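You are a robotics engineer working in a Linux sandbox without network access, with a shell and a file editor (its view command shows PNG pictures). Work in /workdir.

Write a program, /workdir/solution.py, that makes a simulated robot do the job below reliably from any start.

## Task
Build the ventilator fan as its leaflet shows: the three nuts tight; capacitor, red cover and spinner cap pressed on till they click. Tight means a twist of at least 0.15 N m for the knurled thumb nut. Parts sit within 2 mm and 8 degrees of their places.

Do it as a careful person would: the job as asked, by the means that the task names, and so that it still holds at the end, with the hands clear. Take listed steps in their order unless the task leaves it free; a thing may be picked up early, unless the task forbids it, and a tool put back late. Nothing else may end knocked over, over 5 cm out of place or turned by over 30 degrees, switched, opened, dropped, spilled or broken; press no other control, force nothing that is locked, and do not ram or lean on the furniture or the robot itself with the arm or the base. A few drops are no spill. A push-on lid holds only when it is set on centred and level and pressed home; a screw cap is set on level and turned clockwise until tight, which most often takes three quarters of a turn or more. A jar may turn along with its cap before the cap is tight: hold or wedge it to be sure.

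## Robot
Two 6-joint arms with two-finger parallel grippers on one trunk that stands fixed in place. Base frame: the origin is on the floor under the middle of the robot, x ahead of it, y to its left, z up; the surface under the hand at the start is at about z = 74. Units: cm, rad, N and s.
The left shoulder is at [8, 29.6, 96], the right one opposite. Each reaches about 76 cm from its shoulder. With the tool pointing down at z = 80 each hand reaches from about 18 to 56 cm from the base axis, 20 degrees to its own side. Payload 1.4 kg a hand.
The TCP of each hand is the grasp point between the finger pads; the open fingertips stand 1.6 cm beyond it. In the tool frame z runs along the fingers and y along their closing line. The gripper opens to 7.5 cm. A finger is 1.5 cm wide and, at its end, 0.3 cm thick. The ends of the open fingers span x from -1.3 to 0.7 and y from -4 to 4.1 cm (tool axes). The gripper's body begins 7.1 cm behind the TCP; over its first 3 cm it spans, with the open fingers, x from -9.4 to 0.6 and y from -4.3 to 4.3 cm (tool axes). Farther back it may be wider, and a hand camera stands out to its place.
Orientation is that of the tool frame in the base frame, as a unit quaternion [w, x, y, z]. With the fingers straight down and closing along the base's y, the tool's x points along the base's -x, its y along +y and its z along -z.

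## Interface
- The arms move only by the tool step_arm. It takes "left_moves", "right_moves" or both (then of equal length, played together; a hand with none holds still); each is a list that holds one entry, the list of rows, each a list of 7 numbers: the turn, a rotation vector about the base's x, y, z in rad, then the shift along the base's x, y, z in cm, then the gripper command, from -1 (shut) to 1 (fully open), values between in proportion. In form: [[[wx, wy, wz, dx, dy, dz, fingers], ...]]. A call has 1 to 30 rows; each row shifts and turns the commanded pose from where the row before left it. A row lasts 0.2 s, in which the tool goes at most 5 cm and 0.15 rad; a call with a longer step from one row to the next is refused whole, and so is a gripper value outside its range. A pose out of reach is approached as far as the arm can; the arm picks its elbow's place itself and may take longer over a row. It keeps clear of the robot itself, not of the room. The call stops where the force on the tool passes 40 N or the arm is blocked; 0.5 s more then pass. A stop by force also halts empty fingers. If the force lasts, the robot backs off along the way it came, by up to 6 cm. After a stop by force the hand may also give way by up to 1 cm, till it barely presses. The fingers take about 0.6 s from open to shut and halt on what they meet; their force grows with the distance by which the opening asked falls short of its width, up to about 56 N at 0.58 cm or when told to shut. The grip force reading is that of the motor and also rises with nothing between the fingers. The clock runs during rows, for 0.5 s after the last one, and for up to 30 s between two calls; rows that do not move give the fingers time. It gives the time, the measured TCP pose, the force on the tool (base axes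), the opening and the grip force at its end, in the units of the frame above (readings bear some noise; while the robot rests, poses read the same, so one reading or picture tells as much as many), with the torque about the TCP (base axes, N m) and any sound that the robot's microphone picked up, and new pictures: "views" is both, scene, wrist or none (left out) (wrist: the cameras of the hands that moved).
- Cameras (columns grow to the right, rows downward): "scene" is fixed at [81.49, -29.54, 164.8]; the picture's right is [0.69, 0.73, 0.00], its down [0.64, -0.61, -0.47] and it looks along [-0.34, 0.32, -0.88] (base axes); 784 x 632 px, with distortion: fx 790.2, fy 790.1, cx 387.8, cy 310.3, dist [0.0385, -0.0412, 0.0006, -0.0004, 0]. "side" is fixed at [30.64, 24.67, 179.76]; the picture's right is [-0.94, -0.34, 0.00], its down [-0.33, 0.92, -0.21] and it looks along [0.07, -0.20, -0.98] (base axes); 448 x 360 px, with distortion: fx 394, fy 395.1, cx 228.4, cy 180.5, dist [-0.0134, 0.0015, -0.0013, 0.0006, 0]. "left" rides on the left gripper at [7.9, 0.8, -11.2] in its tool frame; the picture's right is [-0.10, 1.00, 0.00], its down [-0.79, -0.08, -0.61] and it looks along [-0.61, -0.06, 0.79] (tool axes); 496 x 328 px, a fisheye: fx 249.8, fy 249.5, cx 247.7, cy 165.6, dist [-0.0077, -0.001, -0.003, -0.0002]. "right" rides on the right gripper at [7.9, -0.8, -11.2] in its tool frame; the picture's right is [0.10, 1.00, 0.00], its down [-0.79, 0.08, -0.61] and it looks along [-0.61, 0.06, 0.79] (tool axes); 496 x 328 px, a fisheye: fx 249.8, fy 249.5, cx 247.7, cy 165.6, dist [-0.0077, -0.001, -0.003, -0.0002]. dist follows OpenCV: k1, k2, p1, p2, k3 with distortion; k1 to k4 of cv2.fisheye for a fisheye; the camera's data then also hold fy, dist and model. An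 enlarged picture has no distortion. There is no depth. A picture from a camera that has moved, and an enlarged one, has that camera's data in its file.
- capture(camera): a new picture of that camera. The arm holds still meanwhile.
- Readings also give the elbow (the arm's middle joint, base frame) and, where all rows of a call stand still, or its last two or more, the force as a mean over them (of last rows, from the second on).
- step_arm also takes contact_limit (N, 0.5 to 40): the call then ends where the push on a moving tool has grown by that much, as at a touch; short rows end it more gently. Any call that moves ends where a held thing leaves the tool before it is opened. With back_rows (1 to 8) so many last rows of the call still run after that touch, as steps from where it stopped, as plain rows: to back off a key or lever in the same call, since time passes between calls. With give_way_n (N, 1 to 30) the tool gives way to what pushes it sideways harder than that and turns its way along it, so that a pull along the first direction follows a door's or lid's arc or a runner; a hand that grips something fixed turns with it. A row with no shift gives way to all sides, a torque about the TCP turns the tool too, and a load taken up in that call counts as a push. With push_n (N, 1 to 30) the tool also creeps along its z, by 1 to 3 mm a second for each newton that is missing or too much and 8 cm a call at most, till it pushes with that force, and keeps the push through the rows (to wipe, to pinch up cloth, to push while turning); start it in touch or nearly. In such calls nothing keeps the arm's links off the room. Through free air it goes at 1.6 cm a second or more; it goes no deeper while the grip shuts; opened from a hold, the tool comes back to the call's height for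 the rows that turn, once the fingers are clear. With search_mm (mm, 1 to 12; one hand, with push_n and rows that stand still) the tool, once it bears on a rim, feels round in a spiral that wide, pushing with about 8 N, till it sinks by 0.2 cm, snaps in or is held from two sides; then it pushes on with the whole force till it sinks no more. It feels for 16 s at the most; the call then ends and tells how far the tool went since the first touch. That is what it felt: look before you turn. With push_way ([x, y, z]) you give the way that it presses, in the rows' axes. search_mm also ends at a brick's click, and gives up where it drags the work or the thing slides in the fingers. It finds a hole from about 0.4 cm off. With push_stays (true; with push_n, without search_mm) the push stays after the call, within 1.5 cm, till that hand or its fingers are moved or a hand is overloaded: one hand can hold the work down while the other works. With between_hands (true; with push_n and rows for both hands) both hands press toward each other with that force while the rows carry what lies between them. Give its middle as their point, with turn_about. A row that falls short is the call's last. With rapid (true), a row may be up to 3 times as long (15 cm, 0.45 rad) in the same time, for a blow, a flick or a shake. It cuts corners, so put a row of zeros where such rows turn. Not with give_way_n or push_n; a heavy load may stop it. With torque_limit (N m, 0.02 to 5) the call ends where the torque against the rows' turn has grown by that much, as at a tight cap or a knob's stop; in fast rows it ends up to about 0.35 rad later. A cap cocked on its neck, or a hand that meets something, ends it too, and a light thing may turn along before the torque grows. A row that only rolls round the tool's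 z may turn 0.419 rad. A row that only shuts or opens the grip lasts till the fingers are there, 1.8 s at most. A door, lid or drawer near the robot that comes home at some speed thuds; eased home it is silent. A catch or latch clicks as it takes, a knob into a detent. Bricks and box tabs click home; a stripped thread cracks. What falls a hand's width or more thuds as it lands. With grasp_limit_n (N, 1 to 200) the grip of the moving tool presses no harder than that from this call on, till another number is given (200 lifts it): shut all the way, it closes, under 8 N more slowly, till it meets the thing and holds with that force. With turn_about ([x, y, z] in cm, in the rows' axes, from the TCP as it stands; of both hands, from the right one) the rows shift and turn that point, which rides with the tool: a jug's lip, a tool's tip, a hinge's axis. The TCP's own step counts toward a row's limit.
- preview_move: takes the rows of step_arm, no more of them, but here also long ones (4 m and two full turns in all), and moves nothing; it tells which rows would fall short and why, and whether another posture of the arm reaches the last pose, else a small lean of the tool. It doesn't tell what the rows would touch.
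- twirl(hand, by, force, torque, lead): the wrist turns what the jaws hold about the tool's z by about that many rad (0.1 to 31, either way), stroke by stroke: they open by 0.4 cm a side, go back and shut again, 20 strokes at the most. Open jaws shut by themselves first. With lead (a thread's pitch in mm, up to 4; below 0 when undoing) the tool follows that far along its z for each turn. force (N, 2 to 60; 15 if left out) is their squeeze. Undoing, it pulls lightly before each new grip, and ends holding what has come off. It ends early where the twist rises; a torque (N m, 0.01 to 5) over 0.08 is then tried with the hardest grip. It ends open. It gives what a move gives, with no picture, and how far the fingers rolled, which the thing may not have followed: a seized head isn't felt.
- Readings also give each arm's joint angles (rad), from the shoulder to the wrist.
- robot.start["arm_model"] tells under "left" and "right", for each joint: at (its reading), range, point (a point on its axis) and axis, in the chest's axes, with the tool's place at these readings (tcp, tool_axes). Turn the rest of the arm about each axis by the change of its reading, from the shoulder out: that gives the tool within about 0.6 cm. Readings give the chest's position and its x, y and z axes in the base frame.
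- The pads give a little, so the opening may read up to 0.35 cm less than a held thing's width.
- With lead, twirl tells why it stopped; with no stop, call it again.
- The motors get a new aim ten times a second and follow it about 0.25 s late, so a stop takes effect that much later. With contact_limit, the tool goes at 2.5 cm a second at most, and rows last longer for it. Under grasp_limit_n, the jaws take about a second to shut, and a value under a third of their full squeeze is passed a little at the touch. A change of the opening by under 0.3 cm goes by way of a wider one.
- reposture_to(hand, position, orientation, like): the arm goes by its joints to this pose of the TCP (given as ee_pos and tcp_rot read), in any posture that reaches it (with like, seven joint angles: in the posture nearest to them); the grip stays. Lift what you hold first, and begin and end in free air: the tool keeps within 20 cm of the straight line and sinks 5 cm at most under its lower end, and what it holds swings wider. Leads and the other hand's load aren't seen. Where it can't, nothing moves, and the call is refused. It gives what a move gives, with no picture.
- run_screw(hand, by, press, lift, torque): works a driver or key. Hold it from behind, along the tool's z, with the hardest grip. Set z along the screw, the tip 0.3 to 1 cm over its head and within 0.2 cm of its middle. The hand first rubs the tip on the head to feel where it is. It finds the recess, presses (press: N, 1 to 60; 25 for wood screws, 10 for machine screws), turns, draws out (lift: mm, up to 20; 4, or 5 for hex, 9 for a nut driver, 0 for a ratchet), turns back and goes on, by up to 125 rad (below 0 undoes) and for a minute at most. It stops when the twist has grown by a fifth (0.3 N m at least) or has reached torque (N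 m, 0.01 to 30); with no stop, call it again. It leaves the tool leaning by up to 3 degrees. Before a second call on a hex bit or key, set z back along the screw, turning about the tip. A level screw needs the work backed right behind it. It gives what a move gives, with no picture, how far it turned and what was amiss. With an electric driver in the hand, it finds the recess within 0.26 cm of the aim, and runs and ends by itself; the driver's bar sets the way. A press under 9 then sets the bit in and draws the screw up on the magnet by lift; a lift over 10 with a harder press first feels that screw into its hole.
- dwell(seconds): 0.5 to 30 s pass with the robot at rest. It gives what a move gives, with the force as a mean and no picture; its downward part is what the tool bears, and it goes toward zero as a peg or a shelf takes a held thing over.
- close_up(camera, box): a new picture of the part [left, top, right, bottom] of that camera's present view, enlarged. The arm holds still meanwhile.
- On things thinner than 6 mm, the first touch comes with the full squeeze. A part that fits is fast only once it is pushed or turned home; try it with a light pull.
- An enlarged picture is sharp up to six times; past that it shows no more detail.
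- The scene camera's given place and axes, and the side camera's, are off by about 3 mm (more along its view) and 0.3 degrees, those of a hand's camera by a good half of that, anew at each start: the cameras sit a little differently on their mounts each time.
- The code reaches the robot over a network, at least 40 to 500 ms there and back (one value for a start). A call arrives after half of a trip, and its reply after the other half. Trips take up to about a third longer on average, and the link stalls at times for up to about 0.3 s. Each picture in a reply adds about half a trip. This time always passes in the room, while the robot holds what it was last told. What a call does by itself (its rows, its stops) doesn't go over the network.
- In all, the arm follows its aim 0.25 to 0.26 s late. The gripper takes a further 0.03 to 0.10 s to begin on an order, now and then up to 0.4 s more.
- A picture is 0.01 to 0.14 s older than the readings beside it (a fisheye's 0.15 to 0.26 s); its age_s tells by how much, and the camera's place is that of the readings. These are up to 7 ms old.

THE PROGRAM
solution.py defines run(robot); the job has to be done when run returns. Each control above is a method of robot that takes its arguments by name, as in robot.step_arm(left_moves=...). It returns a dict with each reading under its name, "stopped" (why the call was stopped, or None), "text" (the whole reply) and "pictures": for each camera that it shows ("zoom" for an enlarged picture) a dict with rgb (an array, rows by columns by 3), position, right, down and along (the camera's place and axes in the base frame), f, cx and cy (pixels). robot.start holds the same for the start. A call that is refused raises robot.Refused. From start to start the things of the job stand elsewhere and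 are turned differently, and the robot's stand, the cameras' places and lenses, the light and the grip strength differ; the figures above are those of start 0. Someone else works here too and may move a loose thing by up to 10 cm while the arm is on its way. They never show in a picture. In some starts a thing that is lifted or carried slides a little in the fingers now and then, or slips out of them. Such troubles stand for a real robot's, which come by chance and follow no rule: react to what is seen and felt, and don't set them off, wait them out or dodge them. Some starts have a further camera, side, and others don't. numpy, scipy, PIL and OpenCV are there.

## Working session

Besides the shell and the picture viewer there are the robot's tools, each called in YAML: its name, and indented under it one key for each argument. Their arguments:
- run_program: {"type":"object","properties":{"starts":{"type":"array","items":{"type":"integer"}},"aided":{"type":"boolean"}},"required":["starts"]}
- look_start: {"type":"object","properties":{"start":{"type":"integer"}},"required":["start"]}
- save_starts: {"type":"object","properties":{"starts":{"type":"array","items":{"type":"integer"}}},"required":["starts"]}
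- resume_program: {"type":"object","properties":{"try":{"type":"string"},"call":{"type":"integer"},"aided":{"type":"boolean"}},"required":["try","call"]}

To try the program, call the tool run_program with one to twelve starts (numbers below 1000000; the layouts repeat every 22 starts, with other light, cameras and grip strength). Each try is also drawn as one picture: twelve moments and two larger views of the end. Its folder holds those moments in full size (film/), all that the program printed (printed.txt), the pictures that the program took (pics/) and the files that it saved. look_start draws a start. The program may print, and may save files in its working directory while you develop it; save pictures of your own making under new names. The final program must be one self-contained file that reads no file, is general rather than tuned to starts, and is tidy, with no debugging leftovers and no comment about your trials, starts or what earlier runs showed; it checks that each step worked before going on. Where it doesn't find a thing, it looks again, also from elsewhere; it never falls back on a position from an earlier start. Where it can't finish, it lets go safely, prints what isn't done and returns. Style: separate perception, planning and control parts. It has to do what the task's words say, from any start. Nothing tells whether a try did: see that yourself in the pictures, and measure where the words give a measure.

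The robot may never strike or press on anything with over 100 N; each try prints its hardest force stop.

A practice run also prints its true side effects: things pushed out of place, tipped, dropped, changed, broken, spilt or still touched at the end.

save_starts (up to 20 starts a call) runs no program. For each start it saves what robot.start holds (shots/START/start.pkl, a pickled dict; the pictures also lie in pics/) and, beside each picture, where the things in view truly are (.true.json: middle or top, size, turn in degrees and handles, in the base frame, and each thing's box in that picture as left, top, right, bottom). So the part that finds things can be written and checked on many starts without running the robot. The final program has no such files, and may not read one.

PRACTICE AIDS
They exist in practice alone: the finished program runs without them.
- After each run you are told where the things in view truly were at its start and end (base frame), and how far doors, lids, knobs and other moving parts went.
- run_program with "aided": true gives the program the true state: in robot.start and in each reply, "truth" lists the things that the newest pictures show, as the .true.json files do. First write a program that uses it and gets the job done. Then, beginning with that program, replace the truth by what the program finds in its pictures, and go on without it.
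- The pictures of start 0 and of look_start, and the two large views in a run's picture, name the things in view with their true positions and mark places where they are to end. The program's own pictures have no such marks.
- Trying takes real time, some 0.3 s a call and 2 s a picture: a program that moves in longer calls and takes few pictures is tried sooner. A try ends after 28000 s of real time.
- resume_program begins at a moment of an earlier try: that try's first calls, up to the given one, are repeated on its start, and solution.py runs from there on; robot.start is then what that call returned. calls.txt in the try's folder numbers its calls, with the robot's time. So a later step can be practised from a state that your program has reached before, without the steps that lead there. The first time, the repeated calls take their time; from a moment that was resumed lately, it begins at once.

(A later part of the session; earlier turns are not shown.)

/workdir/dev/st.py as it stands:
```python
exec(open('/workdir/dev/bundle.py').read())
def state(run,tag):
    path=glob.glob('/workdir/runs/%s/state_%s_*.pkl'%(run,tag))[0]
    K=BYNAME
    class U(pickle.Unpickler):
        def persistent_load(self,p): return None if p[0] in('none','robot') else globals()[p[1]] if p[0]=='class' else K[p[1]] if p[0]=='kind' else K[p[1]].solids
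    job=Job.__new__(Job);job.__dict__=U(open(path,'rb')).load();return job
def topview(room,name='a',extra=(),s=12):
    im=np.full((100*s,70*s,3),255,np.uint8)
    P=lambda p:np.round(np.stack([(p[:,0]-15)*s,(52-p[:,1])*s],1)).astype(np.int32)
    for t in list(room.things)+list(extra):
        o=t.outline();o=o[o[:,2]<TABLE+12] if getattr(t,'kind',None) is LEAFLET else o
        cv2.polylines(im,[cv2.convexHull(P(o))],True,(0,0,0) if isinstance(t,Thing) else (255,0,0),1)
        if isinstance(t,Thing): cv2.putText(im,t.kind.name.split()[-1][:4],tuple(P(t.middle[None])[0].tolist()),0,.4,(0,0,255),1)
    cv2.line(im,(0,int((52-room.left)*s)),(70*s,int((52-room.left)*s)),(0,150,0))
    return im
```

```bash
cd /workdir; sed -n 1,330p src/j_job*
```

```text
# ======================================================================================
# Control: looking, taking and putting down
# ======================================================================================

SEARCH_POINTS = [np.array([x, y, TABLE]) for x in (29, 48, 67) for y in (-36, -17, 2, 20, 37)]


class Bench:
    """Both arms at the table."""

    def __init__(self, robot):
        self.link = Link(robot)
        self.arms = [Arm(self.link, side) for side in SIDES]
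        self.room = Room()

    def fold(self, arm, posture):
        if np.abs(arm.q - posture).max() > 0.1:
            arm.follow(route(self.room, arm, posture))

    def park(self, *arms):
        for arm in arms:
            self.fold(arm, arm.parked)

    def scene(self):
        """The scene camera's view, with the arms out of its way."""
        for arm in sorted(self.arms, key=lambda arm: arm.tool[2, 3]):
            self.fold(arm, arm.out_of_view)
        return self.link.scene()

    def travel(self, arm, tool):
        self.park(*(other for other in self.arms if other is not arm))
        arm.follow(route(self.room, arm, arm.joints_for(tool)))

    def calibrate(self, arm):
        """Before an arm's first work, its camera looks at the frame from several sides."""
        if arm.calibrated:
            return
        frame, seen = self.room.frame, 0
        for swerve, tilt, distance in ((0, 0.1, 32), (1.1, 0, 28), (-1.1, 0, 28), (0, 0.6, 30)):
            if (tool := viewpoint(self.room, arm, frame.at[:3, 3], distance, swerve, tilt)) is not None:
                self.travel(arm, tool)
                frame.error = 0.15
                seen += self.look_at(arm, frame, again=seen > 0)
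        if seen < 2:
            raise FrameLost("the hand does not see the frame")
        arm.calibrated = True

    def in_view(self, arm, *besides):
        if arm.load:
            arm.load.at = arm.load_pose
        return [thing for thing in self.room.without(*besides) if norm(thing.middle - arm.tool[:3, 3]) < 30]

    def look_at(self, arm, thing, least=0.22, again=False):
        """Corrects a thing's pose from a hand's picture. It tells whether the thing is there."""
        shot = arm.picture_of(thing.outline(), 0.8 + 2 * thing.error + (thing.rival is not None))
        return locate(arm.calibration, shot, thing, arm.opening, self.in_view(arm, thing), least, again)

    def look_at_frame(self, arm):
        for error in (self.room.frame.error, 1.0):
            self.room.frame.error = error
            if self.look_at(arm, self.room.frame):
                return
        raise FrameLost("the frame is not where it was")

    def sight(self, arm, thing, spread):
        shot = arm.picture_of(thing.outline(), 0.8)
        return sight(arm.calibration, shot, thing, spread, arm.opening, self.in_view(arm, thing))

    def look_at_load(self, arm):
        others = self.in_view(arm, arm.load)
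        shot = arm.picture_of(arm.load.outline(), 0.8)
        hold = locate_held(arm.calibration, shot, arm.load, arm.hold, arm.grip.hold[:3, 3], arm.opening, others)
        if hold is None:
            raise Setback(f"the {arm.load.kind.name} does not lie right in the fingers")
        arm.hold = hold

    def survey(self):
        """Looks for missing things with the scene camera."""
        view = self.scene()
        for frame in self.room.of_kind(FRAME):
            if (seen := frame_in_scene(view, frame, 1.0)) is not None:
                view.at = shifted(view.at, (frame.at[:3, 3] - seen[:3, 3]) * [1, 1, 0])
        Finder(view, self.room).find_missing()

    def nearest_arm(self, point):
        return min(self.arms, key=lambda arm: norm(point - arm.linkage.base))

    def hover(self, point, distance, swerve=0.0):
        """Brings a hand to where its camera sees a point, and gives that arm."""
        arm = self.nearest_arm(point)
        if (tool := viewpoint(self.room, arm, point, distance, swerve, 0.25)) is not None:
            arm.asked = WIDEST
            self.travel(arm, tool)
        return arm

    def search(self, arm, point, radius, kinds):
        """Looks for missing things round a point with a hand's camera, and gives those that a closer look bears out."""
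        picture, q = arm.picture_of(point + radius * np.array([EX, -EX, EY, -EY]), 0)
        tool, known = arm.calibration.tool(q), list(self.room.things)
        view = View(picture, tool @ arm.calibration.lens())
        Finder(view, self.room, gripper_body(tool, arm.opening)).find_missing(kinds)
        for thing in self.room.without(*known):
            if not self.look_at(arm, thing, 0.3):
                self.room.things.remove(thing)
        return self.room.without(*known)

    def sweep(self, kinds):
        """Searches the whole table with the hands' cameras till nothing of these kinds is missing."""
        for point in sorted(SEARCH_POINTS, key=lambda point: norm(point - self.room.last_missed)):
            if set(kinds) & set(self.room.missing()):
                self.search(self.hover(point, 28), point, 12, kinds)

    def find(self, kind):
        count = len(self.room.of_kind(kind))
        self.survey()
        if len(self.room.of_kind(kind)) == count:
            self.sweep([kind])
        if len(self.room.of_kind(kind)) == count:
            self.room.ruled_out.clear()
            raise Setback(f"the {kind.name} is not to be found")

    def reconsider(self, thing):
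        """Looks afresh, from near by, where a thing was thought to be. It may lie otherwise, or be gone."""
        thing.doubtful, thing.error = False, 0.6
        for look in range(2):
            arm = self.hover(thing.middle, 22, self.swerve_for(thing) + 0.9 * look)
            self.room.things.remove(thing)
            found = self.search(arm, thing.middle, 3 + thing.kind.radius + thing.kind.height / 2, [thing.kind])
            if not found and thing.misses < 3 and self.look_at(arm, thing, 0.3):
                found = [thing]
                self.room.things.append(thing)
            for other in found or self.search(arm, thing.middle, 13, [thing.kind]):
                moved = norm(other.middle - thing.middle) > 1.5
                other.doubtful, other.misses = moved and other.doubtful, 0 if moved else thing.misses
                return
            self.room.things.append(thing)
        self.room.things.remove(thing)
        self.room.ruled_out.append(thing)
        self.room.last_missed = thing.middle

    def swerve_for(self, thing):
        """A thing that lies on its side is best seen from one of its ends."""
        way, axis = thing.middle - self.nearest_arm(thing.middle).linkage.base, thing.at[:3, 2]
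        swerve = wrap(np.arctan2(axis[1], axis[0]) - np.arctan2(way[1], way[0]), np.pi)
        return np.clip(swerve, -1, 1) if thing.kind is FUSE and abs(axis[2]) < 0.5 else 0.0

    def missed(self, thing, why):
        thing.misses += 1
        return Setback(why)

    def aim_at(self, errand):
        """Brings the hand near a thing, and looks at it and its neighbours till the grip is certain."""
        arm, thing = errand.arm, errand.thing
        for _ in range(3):
            arm.asked, grip = errand.grip.opening, errand.grip
            self.travel(arm, grip.lookout)
            for other in self.room.without(thing, *self.room.of_kind(LEAFLET)):
                if hand_clearance(self.room, grip.tool, grip.opening, [other])[0] < 0.3 + other.error:
                    self.look_at(arm, other)
            if not self.look_at(arm, thing):
                thing.doubtful = True
                raise self.missed(thing, f"the {thing.kind.name} is not where it was")
            if not errand.plan(arm.tool).grip:
                break
            if norm(offset_between(arm.tool, errand.grip.lookout) * [1, 1, 0.5, 5, 5, 5]) < 2.5:
                return
        raise self.missed(thing, f"no good grip on the {thing.kind.name}")

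    def reach_in(self, errand):
        """Brings the fingers to a grip. Where they only just clear the ground, they go on till they touch it."""
        self.aim_at(errand)
        arm, thing, grip = errand.arm, errand.thing, errand.grip
        arm.asked = grip.opening
        error = offset_between(arm.tool, grip.tool)
        if norm(np.cross(error[:3], grip.way)) > 0.6 or norm(error[3:]) > 0.08:
            arm.glide(grip.before(grip.back), rest=1)
        gap = gripper_body(grip.tool, grip.opening).outline()[:, 2].min() - self.room.support(thing.middle)
        if arm.close_in(shifted(grip.tool, -0.15 * EZ * (gap < 0.2)), grip.way, careful=1.0) > 0.6:
            arm.back_to(grip.before(grip.back))
            thing.error = 0.6
            raise self.missed(thing, f"the fingers do not get to the {thing.kind.name}")

    def take(self, errand):
        """Grips a thing and lifts it."""
        self.reach_in(errand)
        arm, thing, grip, tool = errand.arm, errand.thing, errand.grip, errand.arm.tool
        arm.set_fingers(0)
        if abs(arm.opening - grip.width + 0.1) > 0.35:
            arm.set_fingers(grip.opening)
            arm.back_to(grip.before(grip.back))
            thing.doubtful = True
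            raise self.missed(thing, f"the fingers missed the {thing.kind.name}")
        arm.load, arm.hold, arm.grip = thing, inverse(grip.start) @ tool, grip
        arm.back_to(shifted(tool, (way_up(self.room, thing) + grip.lift) * EZ))
        thing.misses += 1
        self.look_at_load(arm)
        thing.misses = 0

    def rake(self, errand):
        self.reach_in(errand)
        arm, thing, grip = errand.arm, errand.thing, errand.grip
        arm.glide(shifted(grip.tool, grip.stroke - 0.3 * EZ), 2.5, rest=1)
        arm.back_to(shifted(grip.before(grip.back), 0.9 * grip.stroke))
        thing.at, thing.doubtful, thing.misses = shifted(thing.at, grip.stroke), True, 0

    def let_go(self, arm):
        thing, tool = arm.load, arm.tool
        thing.at, arm.load = arm.load_pose, None
        arm.set_fingers(widest_opening(self.room, tool, arm.opening, self.room.without(thing)))
        self.withdraw(arm, tool, thing)

    def withdraw(self, arm, tool, thing):
        back = max(way_out(self.room, tool, other) for other in [thing, *self.room.around(thing)])
        arm.back_to(backed_off(tool, back))

    def put_down(self, arm, place):
        """Puts the held thing down at a place or, with none, where it was taken from."""
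        thing, place = arm.load, arm.grip.start if place is None else place
        turned_over = angle_between(place[:3, 2], arm.grip.start[:3, 2]) > 0.5 and abs(place[2, 2]) > 0.9
        self.travel(arm, shifted(place @ arm.hold, 2 * EZ))
        with contextlib.suppress(Setback):
            self.look_at_load(arm)
        arm.close_in(shifted(place @ arm.hold, 0.4 * EZ), careful=0.5)
        arm.glide(shifted(place @ arm.hold, -0.3 * EZ), 2.0, rest=1)
        self.let_go(arm)
        thing.at = place
        fall = thing.outline()[:, 2].min() - self.room.cleared_of(thing).support(thing.middle)
        thing.at, thing.error = shifted(place, -fall * EZ), 0.3
        thing.doubtful = not self.look_at(arm, thing) or turned_over and not thing.kind.two_ended

    def shift(self, errand):
        if isinstance(errand, Raking):
            self.rake(errand)
        else:
            self.take(errand)
            self.put_down(errand.arm, errand.destination())


# ======================================================================================
# Control: fitting a part
# ======================================================================================

PECKS = [(0, 0), (0, 0), (0.18, 0), (-0.18, 0), (0, 0.16), (0, -0.16), (0.34, 0), (-0.34, 0),
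         (0.2, 0.18), (-0.2, -0.18), (0.2, -0.18), (-0.2, 0.18)]
THREAD_START, PITCH, TIGHT = 0.5, 0.08, 0.26


class Fitter:
    """One arm puts one part into its place on the frame."""

    def __init__(self, bench, arm, step, thing):
        self.bench, self.room, self.arm, self.step, self.thing = bench, bench.room, arm, step, thing
        self.place, self.aside, self.snaps = step.place, np.zeros(3), bench.link.snaps
        self.arrived, self.entered, self.turns = False, False, 0.0

    @property
    def clicked(self):
        return self.bench.link.snaps > self.snaps

    @property
    def height(self):
        """How far the held part is over its seat."""
        return self.arm.load_pose[2, 3] - (self.room.frame.at @ self.place)[2, 3]

    @property
    def rotor(self):
        return self.room.of_kind(ROTOR)[0]

    def seat(self, height=0.0):
        """The part's pose so far over its place; near the shaft's tip it follows the shaft's lean."""
        frame = self.room.frame.at
        at = shifted(frame @ self.place, height * EZ)
        if self.step.on_shaft:
            tip = carry(self.rotor.at, ROTOR.height * EZ)
            at = shifted(at, (tip - frame[:3, 3]) * [1, 1, 0] * np.clip((at[2, 3] - tip[2]) / 3 + 1.3, 0, 1))
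        return at

    def tool_at(self, height):
        return shifted(self.seat(height), self.aside) @ self.arm.hold

    def look_at_shaft(self):
        """Finds how the rotor leans in its bearing."""
        self.rotor.at = self.room.frame.at @ pose(None, ROTOR_FOOT * EZ)
        play = 0.008 if any(part.kind is SHIELD for part in self.room.frame.fitted) else 0.025
        fit = self.bench.sight(self.arm, self.rotor, spread_of([0.03, 0.03, 0.04], play, pivot=0.7 * EZ))
        if fit.score > 0.15:
            self.rotor.at = fit.at

    def take_aim(self, gate):
        self.bench.look_at_load(self.arm)
        self.bench.look_at_frame(self.arm)
        if self.step.on_shaft and gate == self.step.gates[0]:
            self.look_at_shaft()

    def lower(self, height):
        """Lowers the held part to a height over its seat, a little at a time. It tells whether it got there."""
        level, stride = self.height, 1.0
        while level > height:
            level, stride = max(level - stride, height), 2.0
            self.arm.glide(self.tool_at(level - 0.3), 3.0, rest=1)
            for force in (6, 9, None):
                if self.height < level + 0.22:
                    break
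                if force is None:
                    return False
                self.arm.wiggle(force)
        return True

    def press_in(self):
        """Presses the held part in from its last gate. It tells whether it went in."""
        gate = self.step.gates[-1]
        self.lower(max(gate - 0.45, 0))
        for force in (14, 22, 30):
            if self.clicked or self.height > gate - 0.15 and force > 14:
                break
            self.arm.push(force, 2.4)
        return self.clicked or self.height < 0.1

    def pass_gate(self, gate, height):
        """Lowers the held part past a gate; where it lands on a rim, it tries again a little aside."""
        middle, across = self.aside, unit(self.tool_at(0)[:3, 1] * [1, 1, 0])
        for peck, (along, aside) in enumerate(PECKS):
            self.aside = middle + along * np.cross(across, EZ) + aside * across
            if peck:
                self.arm.back_to(self.tool_at(gate + 1.6))
            if peck or gate == self.step.gates[0]:
                self.take_aim(gate)
            if self.arm.close_in(self.tool_at(gate + 0.3)) > 1.2:
                break
            if self.press_in() if self.step.clicks and gate == self.step.gates[-1] else self.lower(height):
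```

```bash
cd /workdir; sed -n 331,620p src/j_job*
```

```text
                return
        raise Setback(f"the {self.step.kind.name} does not go in")

    def set_in(self, errand):
        """Brings the held part to its place, as far down as the fingers can take it."""
        release = errand.destination()
        if release is None:
            raise Setback(f"no way to set the {self.step.kind.name} in")
        self.place = inverse(self.room.frame.at) @ release
        short = THREAD_START - 0.05 if self.step.kind is NUT else self.place[2, 3] - self.step.place[2, 3]
        self.place[:3, 3] = self.step.place[:3, 3]
        gates = self.step.gates
        self.bench.travel(self.arm, self.tool_at(gates[0] + 2.2))
        self.arrived = True
        for gate, height in zip(gates, [gate + 0.7 for gate in gates[1:]] + [short]):
            self.pass_gate(gate, height)
        self.aside, self.entered = np.zeros(3), True

    def misfit(self):
        """How far over its seat the part is seen, and its tilt; None if it is not seen there."""
        thing = self.thing
        self.bench.look_at_frame(self.arm)
        thing.at = self.seat()
        spread = spread_of([0.08, 0.08, 0.4], [0.06, 0.06, 0.03], pivot=thing.kind.middle)
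        fit = self.bench.sight(self.arm, thing, spread)
        seen = Thing(thing.kind, fit.at)
        return (seen.middle[2] - thing.middle[2], seen.tilt) if fit.score > 0.17 else None

    def press_home(self, height, force):
        """Presses on the part's top with the fingertips."""
        arm, hold = self.arm, pose(DOWN, EZ * (self.thing.kind.height + FINGERTIP))
        places = [(0.0, at) for at in turns_of(self.seat(), 0)]
        place, _ = best_release(self.room, arm, hold, self.step.rim - 0.6, places, 4, self.room.without(self.thing))
        if place is None:
            raise Setback(f"no room to press the {self.step.kind.name} home")
        above = shifted(place @ hold, EZ * max(height + 2, self.step.gates[0] - self.thing.kind.height + 1.5))
        arm.asked = self.step.rim
        self.bench.travel(arm, above)
        arm.close_in(shifted(place @ hold, EZ * (height + 0.2)))
        arm.push(force, 3.0)
        arm.back_to(above)

    def secure(self):
        """Presses the part home till it sits. It tells whether the part is seen in its place at all."""
        forces = (20, 28, 35) if self.step.clicks else (6, 12, 20)
        for presses in range(len(forces) + 1):
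            if (seen := self.misfit()) is None:
                return False
            height, tilt = seen
            sits = height < 0.17 + 0.06 * presses and tilt < 0.1 + 0.02 * presses
            if self.clicked or sits and (not self.step.clicks or presses == len(forces)):
                return True
            if presses < len(forces):
                self.press_home(max(height, 0), forces[presses])
        raise Setback(f"the {self.step.kind.name} does not sit right")

    @property
    def nut_height(self):
        return max(THREAD_START - PITCH * self.turns, 0)

    def regrip_nut(self, look):
        """Opens the fingers, turns the hand back and centres it on the nut again."""
        arm = self.arm
        arm.asked = NUT_OPENING
        arm.glide(self.tool_at(self.nut_height + 0.1), spin=1.6, wait=1, rest=1, rapid=True)
        if look:
            self.bench.look_at_frame(arm)
        goal = self.tool_at(self.nut_height)
        for _ in range(2):
            error = offset_between(arm.tool, goal)
            if 0.18 < max(norm(error[:2]), abs(error[2])) < 0.7:
                arm.nudge(0.8 * error, 1)
        if norm(offset_between(arm.tool, goal)[:3]) > 0.4:
            arm.back_to(self.tool_at(3))
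            arm.close_in(goal)

    def turn_nut(self, angle, gently):
        """Grips the nut and turns it clockwise. It tells whether that took a tight nut's twist."""
        arm, start = self.arm, self.arm.tool
        sinking = PITCH * angle / (2 * np.pi) + 0.4 * (self.turns < 1)
        end = turned(self.tool_at(self.nut_height - sinking), -angle * EZ, self.seat()[:3, 3])
        arm.asked = 0
        stopped = arm.glide(end, spin=0.6 if gently else 1.4, wait=1, rest=1, torque_limit=TIGHT, rapid=not gently)
        twist = arm.reading("wrist_torque")[2]
        self.turns += (wrap(yaw_of(start @ inverse(arm.tool)) - 2) + 2) / (2 * np.pi)
        if stopped:
            arm.send([np.r_[SAG * EZ, 0, 0, 0]])
        return bool(stopped) or twist > TIGHT + 0.04

    def reach_nut(self):
        """Brings the hand that can make the longer strokes to the nut. It gives the angle of a stroke."""
        hold, things = pose(DOWN, (FINGERTIP + 0.5) * EZ), self.room.without(self.thing)
        strokes = {arm: nut_stroke(self.room, arm, self.step, hold, things) for arm in self.bench.arms}
        arm = self.arm = max(strokes, key=lambda arm: strokes[arm][1] + 0.4 * (arm is self.arm))
        start, angle = strokes[arm]
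        if start is None:
            raise Setback("no room to turn the nut")
        self.place, arm.hold, arm.asked = inverse(self.room.frame.at) @ start, hold, NUT_OPENING
        self.bench.travel(arm, self.tool_at(3))
        self.bench.look_at_frame(arm)
        arm.close_in(self.tool_at(self.nut_height))
        return angle

    def screw_on(self):
        """Turns the nut down its stud stroke by stroke till it is tight. It tells whether the nut is there at all."""
        angle, stalls = self.reach_nut(), 0
        for stroke in range(90):
            self.thing.at = self.seat(self.nut_height)
            gently = self.nut_height < 0.06 or stalls > 0
            if stroke:
                self.regrip_nut(stroke % 3 == 1 or gently)
            stalls = stalls + 1 if self.turn_nut(min(angle, 2.0) if gently else angle, gently) else 0
            there = abs(self.arm.opening - 2.1) < 0.25
            if not there or stalls == 2 or self.turns > 11:
                break
        tool = self.arm.tool
        self.arm.set_fingers(NUT_OPENING)
        self.bench.withdraw(self.arm, tool, self.thing)
        if there and stalls < 2:
            raise Setback("the nut does not get tight")
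        return there

    def finish(self):
        """Makes the part fast and leaves it. It tells whether the part is seen or felt in its place."""
        if self.arm.load:
            self.bench.let_go(self.arm)
        elif self.step.kind is not NUT:
            self.bench.travel(self.arm, self.tool_at(self.step.gates[0] + 3))
        return self.screw_on() if self.step.kind is NUT else self.secure()


# ======================================================================================
# Control: the job
# ======================================================================================

class Job(Bench):
    def __init__(self, robot):
        super().__init__(robot)
        self.steps, self.setback = leaflet(), None

    def prepare(self):
        """Finds all things."""
        if {FRAME, BOARD} & set(self.room.missing()):
            self.survey()
        self.sweep([FRAME])
        if {FRAME, BOARD} & set(self.room.missing()):
            raise Setback("the frame or the board is not to be seen")
        for arm in self.arms:
            self.calibrate(arm)
        self.clear_doubts()
        self.sweep(KIT)
        self.clear_doubts()

    def clear_doubts(self, kind=None):
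        for _ in range(2):
            for thing in self.room.loose(kind):
                if thing.doubtful:
                    self.reconsider(thing)

    def site_frame(self):
        """Stands the frame where both arms work well, after clearing that place."""
        self.clear_doubts()
        if (site := choose_site(self.room, self.arms)) is None or site is self.room.frame.at:
            return
        for thing in in_the_way(self.room, site):
            if not (errand := removal(self.room, self.arms, thing, [Thing(FRAME, site)])):
                raise Setback(f"no way to move the {thing.kind.name} aside")
            self.shift(errand)
        if not (errand := first_feasible([Siting(self.room, arm, site) for arm in self.arms])):
            raise Setback("no way to move the frame")
        self.shift(errand)

    def fetch(self, step):
        """Gets a part into a hand in a way that suits its place, and gives that errand."""
        for _ in range(9):
            self.clear_doubts(step.kind)
            errand = next_errand(self.room, self.arms, step) if self.room.loose(step.kind) else None
            if isinstance(errand, Fitting):
                self.take(errand)
                return errand
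            if errand:
                self.shift(errand)
            elif step.kind in self.room.missing():
                self.find(step.kind)
            else:
                for thing in self.room.loose(step.kind):
                    thing.doubtful = True
                raise Setback(f"no way to take the {step.kind.name}")
        raise Setback(f"the {step.kind.name} does not come to lie well")

    def bring(self, step):
        """Fetches a part and sets it in. One that slips out right over its place may have fallen into it."""
        errand = self.fetch(step)
        arm, fitter = errand.arm, Fitter(self, errand.arm, step, errand.thing)
        try:
            fitter.set_in(errand)
        except Setback:
            if not (arm.lost_load and fitter.arrived):
                raise
            arm.load, arm.asked, fitter.aside = None, arm.grip.opening, np.zeros(3)
            arm.back_to(fitter.tool_at(step.gates[0] + 3))
        self.room.frame.fitted.append(errand.thing)
        step.fitter = fitter

    def fit(self, step):
        if not step.fitter:
            self.bring(step)
        if not step.fitter.finish():
            thing = step.fitter.thing
            self.room.things.remove(thing)
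            count = len(self.room.of_kind(step.kind))
            self.survey()
            if len(self.room.of_kind(step.kind)) > count or step.kind is NUT or not step.fitter.entered:
                self.room.frame.fitted.remove(thing)
                step.fitter = None
                raise Setback(f"the {step.kind.name} is not in its place")
            self.room.things.append(thing)
        step.done = True

    def find_frame(self, lost):
        frames = self.room.of_kind(FRAME)
        if frames and frames[0].fitted:
            if lost:
                if (at := frame_in_scene(self.scene(), frames[0], 5)) is not None:
                    frames[0].move_to(at)
                    frames[0].error = 0.8
        elif not frames or lost or frames[0].doubtful and frames[0].misses:
            self.room.things = self.room.without(*frames)
            self.survey()
            self.sweep([FRAME])
            if FRAME in self.room.missing():
                raise Setback("the frame is not to be seen")

    def recover(self, setback):
        """Gets the hands clear and empty again, and makes sure of the frame."""
        for arm in self.arms:
            if arm.lost_load:
                self.room.things.remove(arm.load)
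                self.room.last_missed, arm.load = arm.tool[:3, 3], None
            if arm.tool[2, 3] < TABLE + 15 and (q := raised(arm, arm.tool, TABLE + 16)) is not None:
                arm.back_to(arm.calibration.tool(q))
            if arm.load and arm.load.kind in (FRAME, ROTOR):
                self.put_down(arm, None)
            elif arm.load:
                self.put_down(arm, Errand(self.room, arm, arm.load).destination())
        self.find_frame(isinstance(setback, FrameLost))

    def attempt(self, work, *arguments, tries=6):
        """Does a piece of work, and after a setback does it again. It tells whether it got done."""
        for _ in range(tries):
            try:
                if self.setback:
                    self.recover(self.setback)
                self.setback = None
                work(*arguments)
                return True
            except Setback as setback:
                print(f"Setback: {setback}.")
                self.setback = setback
        return False

    def build(self):
        if self.attempt(self.prepare):
            self.attempt(self.site_frame)
            for step in self.steps:
                if not self.attempt(self.fit, step, tries=10):
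                    break
        self.attempt(self.park, *self.arms)
        return [step.kind.name for step in self.steps if not step.done]


def run(robot):
    undone = Job(robot).build()
    print("Not done: " + ", ".join(undone) + "." if undone else "The fan is built.")
```

```bash
cd /workdir; cat src/i_arm* src/f_calibration*; cat dev/trace.py; cat dev/srch.py
```

```text
# ======================================================================================
# Control: one arm
# ======================================================================================

STILL = [np.zeros(6)]
STIFFNESS, SAG = 4.5, 0.5


class Setback(Exception):
    """A step did not go as planned; it may be tried again."""


class FrameLost(Setback):
    """The frame has to be found again."""


class Link:
    """The robot and its newest readings."""

    def __init__(self, robot):
        self.robot, self.readings, self.snaps = robot, dict(robot.start), 0

    def call(self, control, **arguments):
        try:
            reply = getattr(self.robot, control)(**arguments)
        except self.robot.Refused as refusal:
            raise Setback(f"the robot refused {control}: {refusal}") from refusal
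        self.readings.update(reply)
        self.snaps += any(line.startswith("heard") and ("snap" in line or "click" in line)
                          for line in reply["text"].splitlines())
        return reply

    def close_up(self, camera, box):
        return self.call("close_up", camera=camera, box=[int(round(side)) for side in box])["pictures"]["zoom"]

    def scene(self):
        """A sharp view of the whole table, from nine enlarged pictures."""
        whole = self.call("capture", camera="scene")["pictures"]["scene"]
        size = np.array(whole["rgb"].shape[1::-1])
        corners = pixel_grid([0, 0], 0.627 * size, 3)
        return View(stitched(whole, [self.close_up("scene", [*low, *(low + 0.372 * size)]) for low in corners]))


def box_round(pixels, size, margin, aspect=1.0):
    """A box inside a picture of that size, round some pixels, not enlarged more than is sharp."""
    low, high = np.clip([pixels.min(0) - margin, pixels.max(0) + margin], 0, size)
    width = np.clip(max((high - low) * [1, aspect]), size[0] / 6, min(size[0], size[1] * aspect))
    extent = np.array([width, width / aspect])
    corner = np.clip((low + high - extent) / 2, 0, size - extent)
    return [*corner, *(corner + extent)]


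class Arm:
    """Moves one hand. Poses of the tool are true ones, as the calibration tells them.

    aim is where the readings are meant to be. What the joints' lag needs on top of that stays in the
    robot's command from move to move.
    """

    def __init__(self, link, side):
        self.link, self.side = link, side
        self.linkage = Linkage(side, link.readings["chest position"])
        self.optics = link.robot.start["pictures"][side]
        self.parked = folded(0.0 if side == "left" else -0.3)
        self.out_of_view = out_of_view(self.linkage, np.array(link.robot.start["pictures"]["scene"]["position"]))
        self.aim = self.linkage.tool(self.q)
        self.calibration = Calibration(self.linkage, inverse(self.aim) @ camera_pose(self.optics))
        self.calibrated, self.asked = False, WIDEST
        self.load, self.hold, self.grip = None, None, None

    def reading(self, name):
        return self.link.readings[f"{self.side}_{name}"]

    @property
    def q(self):
        return np.delete(self.reading("joint angles"), 2)

    @property
    def tool(self):
        return self.calibration.tool(self.q)

    @property
    def opening(self):
        return self.reading("gripper_width")

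    @property
    def load_pose(self):
        return self.tool @ inverse(self.hold)

    @property
    def lost_load(self):
        return self.load is not None and self.opening < max(0.12, 0.6 * self.grip.width - 0.1)

    def joints_for(self, tool):
        """The joint readings for a pose or, if that is just too far, for one a little nearer."""
        inward = unit(self.linkage.base - tool[:3, 3])
        for pull in np.arange(0, 2, 0.15):
            if (q := self.calibration.readings(shifted(tool, pull * inward), -0.1)) is not None:
                return q
        raise Setback(f"the {self.side} arm cannot reach that far")

    def send(self, rows, **options):
        """Plays rows of shifts and turns. It gives why the arm was stopped, if it was."""
        fingers = float(np.clip(2 * self.asked / WIDEST - 1, -1, 1))
        for first in range(0, len(rows), 30):
            moves = [[*map(float, row[3:]), *map(float, row[:3]), fingers] for row in rows[first:first + 30]]
            reply = self.link.call("step_arm", **{f"{self.side}_moves": [moves]}, **options)
            stopped = reply["stopped"]
            if stopped or "out of reach" in reply["text"]:
                self.aim = self.linkage.tool(self.q)
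            if self.lost_load:
                raise Setback(f"the {self.load.kind.name} slipped out of the fingers")
            if stopped:
                return stopped
        return None

    def play(self, joints, wait=0, rest=0, **options):
        aims = [self.aim] + [self.linkage.tool(q) for q in joints]
        self.aim = aims[-1]
        return self.send(wait * STILL + [offset_between(a, b) for a, b in itertools.pairwise(aims)] + rest * STILL,
                         **options)

    def follow(self, path, speed=18.0):
        """Goes through some joint readings, starting and ending gently."""
        fine = np.vstack([strung(np.array(path), 0.02), path[-1]])
        tools = [self.linkage.tool(q) for q in fine]
        steps = np.array([offset_between(a, b) for a, b in itertools.pairwise(tools)])
        times = np.r_[0, np.cumsum(np.maximum(norm(steps[:, :3]) / speed, norm(steps[:, 3:]) / 0.65) + 1e-9)]
        count = int(times[-1] / 0.2) + 3
        pace = np.minimum(np.minimum(np.arange(count), np.arange(count)[::-1]) * 0.4 + 0.25, 1)
        at_times = np.cumsum(pace) / pace.sum() * times[-1]
        self.aim = tools[0]
        joints = np.column_stack([np.interp(at_times, times, column) for column in fine.T])
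        if stopped := self.play(joints, rest=1):
            raise Setback(f"the {self.side} arm was stopped on its way: {stopped}")

    def glide(self, goal, speed=5.0, spin=0.5, **options):
        """Goes straight to a pose. It gives why the arm was stopped, if it was."""
        start = self.calibration.tool(self.linkage.joints(self.aim))
        offset = offset_between(start, goal)
        count = int(max(norm(offset[:3]) / (0.2 * speed), norm(offset[3:]) / (0.2 * spin))) + 1
        return self.play([self.joints_for(nudged(start, offset * (k + 1) / count)) for k in range(count)], **options)

    def nudge(self, offset, rows=2):
        """Moves the command by a small offset from where the tool is, and leaves the aim as it was."""
        step = offset_between(self.linkage.tool(self.q), self.linkage.tool(self.joints_for(nudged(self.tool, offset))))
        rows = max(rows, int(max(norm(step[:3]), norm(step[3:]) / 0.1)) + 1)
        return self.send([step / rows] * rows + STILL)

    def close_in(self, goal, way=-EZ, stride=0.5, careful=1.5):
        """Comes to a pose along a line in short strides, making up for the joints' lag at each.

        Going on in one direction keeps the joints' friction the same. It gives how far off the hand ends.
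        """
        idle, before = 0, np.inf
        for count in range(9):
            error = offset_between(self.tool, goal)
            left = error[:3] @ way
            idle, before = idle + (left > before - 0.08), left
            if count and left < 0.1 or idle > 2:
                break
            advance = left - careful if left > careful + stride else left / max(np.ceil(left / stride - 0.2), 1)
            gain = 0.7 if count else 0.9
            if self.nudge(np.r_[gain * (error[:3] - left * way) + advance * way, gain * error[3:] * (count < 2)]):
                return np.inf
        self.aim = self.linkage.tool(self.joints_for(goal))
        return norm(offset_between(self.tool, goal)[:3])

    def back_to(self, goal):
        """Draws the hand back to a pose, however far its command has run on into what it touched."""
        for _ in range(3):
            way = goal[:3, 3] - self.tool[:3, 3]
            self.aim = self.linkage.tool(self.q)
            self.glide(shifted(goal, 0.6 * unit(way)), rest=1)
            if (goal[:3, 3] - self.tool[:3, 3]) @ unit(way) < 0.7:
                return

    def set_fingers(self, opening):
        self.asked = opening
        self.send(2 * STILL)

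    def ease_off(self):
        self.send(10 * STILL, push_n=1, push_way=[0, 0, -1])
        self.aim[2, 3] = self.reading("ee_pos")[2] - np.clip(self.reading("mean force")[2] / STIFFNESS, 0, 1.5)

    def push(self, force, seconds):
        """Pushes straight down, then eases off to a light touch."""
        self.send(round(seconds / 0.2) * STILL, push_n=force, push_way=[0, 0, -1])
        self.ease_off()

    def wiggle(self, force):
        """Bears down for a moment while the aim circles, too little to slide but enough to free a jam."""
        depth = self.aim[2, 3] - self.reading("ee_pos")[2] + force / STIFFNESS
        angles = np.arange(15) * np.pi / 3
        swell = np.minimum(np.minimum(np.arange(15), np.arange(15)[::-1]) / 2, 1)
        path = np.stack([0.4 * np.cos(angles), 0.4 * np.sin(angles), -depth + 0 * angles], 1) * swell[:, None]
        self.send([np.r_[step, 0, 0, 0] for step in np.diff(path, axis=0)])

    def picture_of(self, points, margin=1.0):
        """A picture round some points, and the joint readings when it was taken."""
        camera = self.tool @ self.calibration.lens()
        local = carry(inverse(camera), points)
        across = norm(local[:, :2])
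        pixels = local[:, :2] * (np.arctan2(across, local[:, 2]) / across)[:, None] * self.optics["f"]
        pixels += [self.optics["cx"], self.optics["cy"]]
        size = np.array(self.optics["rgb"].shape[1::-1])
        margin *= self.optics["f"] / norm(local.mean(0))
        picture = self.link.close_up(self.side, box_round(pixels, size, margin))
        q = self.linkage.joints(camera_pose(picture) @ inverse(self.calibration.mount))
        return picture, self.q if q is None else q


# ======================================================================================
# Perception: where a hand truly is
# ======================================================================================

class Calibration:
    """Learns from the hand's pictures how the true hand lies off its readings (a Kalman filter).

    The state: joint offsets, sag of the level joints, the base's error, the camera mount's error,
    and the error in the pose of the thing last seen. midlines are the places along the tool's y at which
    held things have shown the middle between the fingers to be.
    """

    OFFSETS, SAG, BASE, MOUNT, THING = slice(0, 6), slice(6, 9), slice(9, 15), slice(15, 21), slice(21, 27)

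    def __init__(self, linkage, mount):
        self.linkage, self.mount = linkage, mount
        self.state = np.zeros(27)
        self.state[self.SAG] = 0.002
        self.spread = np.diag(np.square([0.05] * 6 + [0.0015] * 3 + [1.0, 1.0, 0.15] + [0.002] * 3
                                        + [0.15] * 3 + [0.003] * 3 + [1] * 6))
        self.last_seen, self.midlines = None, []

    def _bent(self, q, state):
        return state[self.OFFSETS] + np.r_[0, state[self.SAG] * self.linkage.loads(q), 0, 0]

    def _stand(self, state):
        return nudged(pose(None, self.linkage.base), state[self.BASE]) @ pose(None, -self.linkage.base)

    def tool(self, q, state=None):
        state = self.state if state is None else state
        return self._stand(state) @ self.linkage.tool(q + self._bent(q, state))

    def lens(self, state=None):
        """The camera's pose in the tool's frame."""
        return nudged(self.mount, (self.state if state is None else state)[self.MOUNT])

    def readings(self, tool, margin=0.02):
        """The joint readings at which the true tool has a pose; None if it is out of reach."""
        true = self.linkage.joints(inverse(self._stand(self.state)) @ tool)
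        if true is None or limit_margin(true) < margin:
            return None
        q = true - self._bent(true - self.state[self.OFFSETS], self.state)
        return q if limit_margin(q) >= margin else None

    def _as_seen(self, q, state):
        """The last seen thing's pose from the camera."""
        return inverse(self.tool(q, state) @ self.lens(state)) @ nudged(self.last_seen, state[self.THING])

    def _slopes(self, q, state, camera):
        here = camera @ self._as_seen(q, state)
        return here, np.column_stack([offset_between(here, camera @ self._as_seen(q, state + 1e-5 * step)) / 1e-5
                                      for step in np.eye(len(state))])

    def regard(self, at, spread):
        """Makes a thing the subject of the next pictures."""
        self.last_seen, self.state[self.THING] = at, 0
        self.spread[self.THING], self.spread[:, self.THING] = 0, 0
        self.spread[self.THING, self.THING] = spread

    def expect(self, q, noise):
        """The camera's pose, where the subject should appear, and the spread of that."""
        camera = self.tool(q) @ self.lens()
        here, slopes = self._slopes(q, self.state, camera)
        return camera, here, slopes @ self.spread @ slopes.T + noise

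    def learn(self, q, camera, fit, noise):
        """Takes in where the subject did appear, and gives its pose."""
        state = self.state
        for _ in range(3):
            here, slopes = self._slopes(q, state, camera)
            expected = slopes @ self.spread @ slopes.T + noise
            gain = self.spread @ slopes.T @ np.linalg.inv(expected)
            state = self.state + gain @ (offset_between(here, fit.at) + slopes @ (state - self.state))
        kept = np.eye(len(state)) - gain @ slopes
        self.state, self.spread = state, kept @ self.spread @ kept.T + gain @ (noise + fit.spread) @ gain.T
        return nudged(self.last_seen, state[self.THING])


def resting_spread(thing):
    """How a thing at rest may lie off its pose."""
    error, spin = thing.error, 0.3 * thing.error if thing.kind.period else 1e-3
    if thing.tilt < 0.1:
        return spread_of([error, error, 0.06], [0.002, 0.002, spin / max(1, thing.kind.radius / 2)])
    pivot = thing.middle - thing.at[:3, 3]
    if abs(thing.tilt - np.pi / 2) < 0.1:
        return spread_of([error, error, 0.08], [0.02, 0.02, 0.15], pivot=pivot)
    return spread_of([error, error, 0.25], 0.2, pivot=pivot)


def model_noise(thing, eye):
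    """The error that a model's own flaws leave in a fitted pose."""
    sight = thing.middle - eye
    flaw = 0.015 / max(thing.kind.radius, thing.kind.height / 3)
    axes = rot(swing(EZ, unit(sight)))
    return spread_of([0.02, 0.02, flaw * norm(sight)], flaw, axes, thing.middle - thing.at[:3, 3])


def locate(calibration, shot, thing, opening, others, least, again):
    """Corrects a thing's pose, and the calibration, from a hand's picture. It tells whether the thing is there."""
    picture, q = shot
    if thing.rival is not None:
        thing.at = max((thing.at, thing.rival), key=lambda at: sight(
            calibration, shot, Body(thing.solids, at), resting_spread(thing), opening, others).score)
        thing.rival = None
    if not again:
        calibration.regard(thing.at, resting_spread(thing))
    noise = model_noise(thing, picture["position"]) + again * spread_of(0.06, 0.002)
    camera, expected, spread = calibration.expect(q, noise)
    others = [gripper_body(calibration.tool(q), opening), *others]
    fit = search_pose(View(picture, camera), Body(thing.solids, expected), spread, others)
    offset = offset_between(expected, fit.at)
    if fit.score < least or fit.share < 0.15 or offset @ np.linalg.solve(spread, offset) > 40:
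        return False
    thing.move_to(calibration.learn(q, camera, fit, noise))
    thing.error = 0.25
    return True


def sight(calibration, shot, body, spread, opening, others):
    """Fits a body to a hand's picture and leaves the calibration as it is."""
    picture, q = shot
    tool = calibration.tool(q)
    return search_pose(View(picture, tool @ calibration.lens()), body, spread, [gripper_body(tool, opening), *others])


def locate_held(calibration, shot, thing, hold, centre, opening, others):
    """The tool's pose in the frame of the thing that it holds; None if the picture does not show it.

    centre is a point of the thing that lies midway between the fingers. The shaded side of a white thing
    looks like a finger, so such a thing is taken to lie where others did.
    """
    tool, white = calibration.tool(shot[1]), thing.kind.patch[0] == "white"
    expected = tool @ inverse(hold)
    expected = shifted(expected, tool[:3, 1] * (np.median(calibration.midlines or 0) - carry(inverse(hold), centre)[1]))
    pinch, across = carry(tool, EZ) - expected[:3, 3], 0.003 if white and calibration.midlines else 0.1
    fits = []
    for slide in (1, 3.5):
        spread = spread_of([0.15 * slide, across, 0.15 * slide], [0.01, 0.06 * slide, 0.01], tool[:3, :3], pinch)
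        fits.append(sight(calibration, shot, Body(thing.solids, expected), spread, opening, others))
        if fits[0].score > 0.35:
            break
    fit = fits[-1] if fits[-1].score > 1.25 * fits[0].score else fits[0]
    if fit.score > 0.3 and not white:
        calibration.midlines.append(carry(inverse(tool) @ fit.at, centre)[1])
    return inverse(fit.at) @ tool if fit.score > 0.17 else None


# dev only: tracing and recording
import pickle,time,os,json
np.set_printoptions(precision=2,suppress=True,linewidth=220,legacy='1.25')
_log=open('trace.txt','w');_depth=[0];_link=[None];_fits=open('fits.pkl','wb');_n=[0]
def say(*a):
    t=_link[0].readings['t'] if _link[0] else 0
    print('%d %.0f'%(_n[0],t),' '*_depth[0]+' '.join(str(x) for x in a),file=_log,flush=True)
def _fmt(x):
    if isinstance(x,Thing): return '%s%s'%(x.kind.name.split()[-1],np.round(x.at[:3,3],1))+(' T%d'%np.degrees(x.tilt) if x.tilt>.1 else '')
    if isinstance(x,Arm): return x.side[0].upper()
    if isinstance(x,np.ndarray): return str(x[:3,3] if x.shape==(4,4) else x) if x.size<=16 else '..'
    if type(x).__name__=='Step': return 'step:'+x.kind.name
    if isinstance(x,(float,np.floating)): return '%.2f'%x
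    if isinstance(x,tuple): return ' '.join(map(_fmt,x))
    if isinstance(x,(int,str,bool,np.bool_)) or x is None: return str(x)
    return ''
def traced(owner,name,enter=True):
    f=getattr(owner,name)
    def g(self,*a,**k):
        if enter: say(name,*map(_fmt,a))
        _depth[0]+=1
        try: r=f(self,*a,**k)
        except Setback as e:
            if not getattr(e,'said',0): say('SETBACK',e);e.said=1
            raise
        finally: _depth[0]-=1
        if not enter: say(name,*map(_fmt,a),'->',_fmt(r))
        return r
    setattr(owner,name,g)
_call=Link.call;_rec=open('replies.pkl','wb')
def _recorded(self,control,**k):
    _link[0]=self;r=_call(self,control,**k);_n[0]+=1
    pickle.dump((control,k,{**r,'pictures':{c:{a:b for a,b in p.items() if a!='rgb'} for c,p in r.get('pictures',{}).items()}}),_rec);_rec.flush()
    extra=[l[:300] for l in r['text'].split('\n') if 'out of reach' in l or not l.startswith(('t:','left','right','chest','stops so far','stopped'))] if control not in('close_up','capture') else []
    if extra or r.get('stopped'): say('!!',control,r.get('stopped'),*extra)
    return r
Link.call=_recorded
_search=search_pose
def search_pose(view,body,spread,others=(),*a,**k):
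    views=[view];f=_search(view,body,spread,others,*a,**k);d=offset_between(body.at,f.at)
    name=[v.name for v in globals().values() if isinstance(v,Kind) and v.solids is body.solids]
    say('fit',*name,'s%.2f sh%.2f'%(f.score,f.share),'d',d[:3],np.round(np.degrees(d[3:]),1),'chi%.0f'%(d@np.linalg.solve(spread,d)))
    def nm(o):
        if isinstance(o,Thing): return o.kind.name
        for kk in _ALL:
            if o.solids is kk.solids: return kk.name
        try: return round(20*o.solids[1].corners[:,1].min())
        except Exception: return None
    pickle.dump(dict(n=_n[0],name=name,cam=views[0].at,f=views[0].f,c=views[0].centre,prior=body.at,spread=spread,at=f.at,score=f.score,others=[(nm(o),o.at) for o in others]),_fits);_fits.flush()
    return f
_fmt0=_fmt
def _fmt(x):
    if isinstance(x,Errand): return '%s %s %s cost %.1f'%(type(x).__name__,_fmt0(x.arm),_fmt0(x.thing),x.cost)+(' tilt%d w%.1f o%.1f'%(np.degrees(angle_between(x.grip.tool[:3,2],-EZ)),x.grip.width,x.grip.opening) if x.grip else '')
    if isinstance(x,list): return '['+','.join(map(_fmt,x))+']'
    if isinstance(x,Kind): return x.name
    return _fmt0(x)
for _m in 'calibrate take rake put_down let_go survey recover reconsider sweep hover fit site_frame find_frame'.split(): traced(Job,_m)
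for _m in 'set_in pass_gate press_home screw_on'.split(): traced(Fitter,_m)
for _m in 'lower misfit press_in reach_nut secure'.split(): traced(Fitter,_m,False)
traced(Job,'search',False);traced(Arm,'push');traced(Arm,'wiggle')
def _wrap(owner,name,after):
    f=getattr(owner,name)
    def g(self,*a,**k):
        n=_n[0];r=f(self,*a,**k)
        try: after(self,n,r,*a)
        except Exception as e: say('trace error',name,repr(e)[:100])
        return r
    setattr(owner,name,g)
_wrap(Arm,'close_in',lambda s,n,r,goal,*a:say('close_in',_n[0]-n,offset_between(s.tool,goal)[:3],'%.1f'%np.degrees(norm(offset_between(s.tool,goal)[3:]))))
_wrap(Fitter,'lower',lambda s,n,r,*a:say('  h %.2f'%s.height,'F',s.arm.reading('ft_force')))
_wrap(Arm,'push',lambda s,n,r,*a:say('  z %.2f'%s.tool[2,3],'F',s.reading('ft_force')))
_wrap(Fitter,'turn_nut',lambda s,n,r,*a:say('turn',*map(_fmt,a),r,'turns %.2f w%.2f'%(s.turns,s.arm.opening),'T',s.arm.reading('wrist_torque'),'F',s.arm.reading('ft_force'),'e',(s.tool_at(s.nut_height)-s.arm.tool)[:3,3],'frame',s.room.frame.at[:2,3],'%.1f'%np.degrees(yaw_of(s.room.frame.at))))
_wrap(Job,'survey',lambda s,n,r:say('room',*[_fmt(t)+'?'*int(t.doubtful) for t in s.room.things if t.error>.5],'missing',_fmt(s.room.missing())))
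_wrap(Job,'take',lambda s,n,r,e:say('held w%.2f'%e.arm.opening,offset_between(e.grip.hold,e.arm.hold)))
_wrap(Job,'fit',lambda s,n,r,step:(say('DONE',step.kind.name,'cpu %.0f'%time.process_time()),checkpoint(s,'s%d'%s.steps.index(step))))
def _plain(v): return v.name if isinstance(v,Kind) else None
def checkpoint(job,tag):
    class P(pickle.Pickler):
        def persistent_id(self,o):
            if o is job.link.robot: return ('robot',)
            if isinstance(o,type) and globals().get(o.__name__) is o: return ('class',o.__name__)
            if isinstance(o,Kind): return ('kind',o.name)
            if isinstance(o,Setback): return ('none',)
            for k in _ALL:
                if o is k.solids: return ('solids',k.name)
    try:
        keep=job.link.readings;job.link.readings={k:v for k,v in keep.items() if k!='pictures'}
        with open('state_%s_%d.pkl'%(tag,_n[0]),'wb') as f: P(f).dump(job.__dict__)
    except Exception as e: say('no checkpoint',repr(e)[:100])
    job.link.readings=keep
_ALL=[v for v in list(globals().values()) if isinstance(v,Kind)]
def restore(path,robot):
    K={k.name:k for k in _ALL}
    class U(pickle.Unpickler):
        def persistent_load(self,p): return None if p[0]=='none' else robot if p[0]=='robot' else globals()[p[1]] if p[0]=='class' else K[p[1]] if p[0]=='kind' else K[p[1]].solids
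    job=Job.__new__(Job);job.__dict__=U(open(path,'rb')).load();_link[0]=job.link
    return job

_run=run
def run(robot):
    try: _run(robot)
    except Exception:
        import traceback
        tb=traceback.format_exc();say(tb);print('CRASH',tb[-300:])
# replays the hand searches of a run
exec(open('/workdir/dev/st.py').read())
import re
def cases(run):
    R=[None]+list(stream(f'/workdir/runs/{run}/replies.pkl'));files=zoom_files(run);out=[];used=set()
    sts=sorted((int(p[:-4].split('_')[-1]),os.path.basename(p).split('_')[1]) for p in glob.glob(f'/workdir/runs/{run}/state_*.pkl'))
    jobs={t:state(run,t) for n,t in sts}
    for l in open(f'/workdir/runs/{run}/trace.txt'):
        m=re.match(r'(\d+) \d+ +search ([LR]) \[([^\]]*)\] ([\d.]+) \[([^\]]*)\] -> \[(.*)\]',l)
        if not m: continue
        n=int(m[1]);p=np.array(m[3].split(),float);r=float(m[4]);kinds=[BYNAME[k] for k in m[5].split(',')]
        while R[n-1][0]=='close_up' and r!=13 and R[n-1][1]['camera']==R[n][1]['camera'] and not (n-1 in used) or R[n][0]!='close_up': n-=1
        if r==13 and m[6]: n-=1
        used|=set(range(n,int(m[1])+1))
        job=jobs[min(sts,key=lambda s:abs(s[0]-n))[1]];arm=job.arms[m[2]=='R']
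        pict={**R[n][2]['pictures']['zoom'],'rgb':cv2.imread(files[n])[...,::-1].copy()}
        k=n
        while arm.side+'_gripper_width' not in R[k][2]: k-=1
        q=arm.linkage.joints(camera_pose(pict)@inverse(arm.calibration.mount))
        if q is None: print('no q',run,n,R[n][1]);continue
        tool=arm.calibration.tool(q)
        out.append(dict(run=run[-3:],n=n,pic=pict,cam=tool@arm.calibration.lens(),tool=tool,w=R[k][2][arm.side+'_gripper_width'],point=p,r=r,kinds=[k.name for k in kinds],found=m[6],things=[(t.kind.name,t.at) for t in job.room.things]))
    return out
def build(c):
    room=Room();kinds=[BYNAME[k] for k in c['kinds']];room.things=[Thing(BYNAME[k],at) for k,at in c['things']]
    if len(kinds)==1:
        same=room.of_kind(kinds[0]);same.sort(key=lambda t:norm(t.middle-c['point']))
        if len(same)==KIT.count(kinds[0]): room.things.remove(same[0])
    return View(c['pic'],c['cam']),room,kinds,gripper_body(c['tool'],c['w'])
def load_cases(): return pickle.load(open('/workdir/dev/cases.pkl','rb'))
def case(run,n): return [c for c in load_cases() if c['run']==str(run) and c['n']==n][0]
if __name__=='__main__':
    C=[c for r in sorted(glob.glob('/workdir/runs/015_*')) for c in cases(os.path.basename(r))]
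    pickle.dump(C,open('/workdir/dev/cases.pkl','wb'));print(len(C),sum(c['r']<12 for c in C))
```

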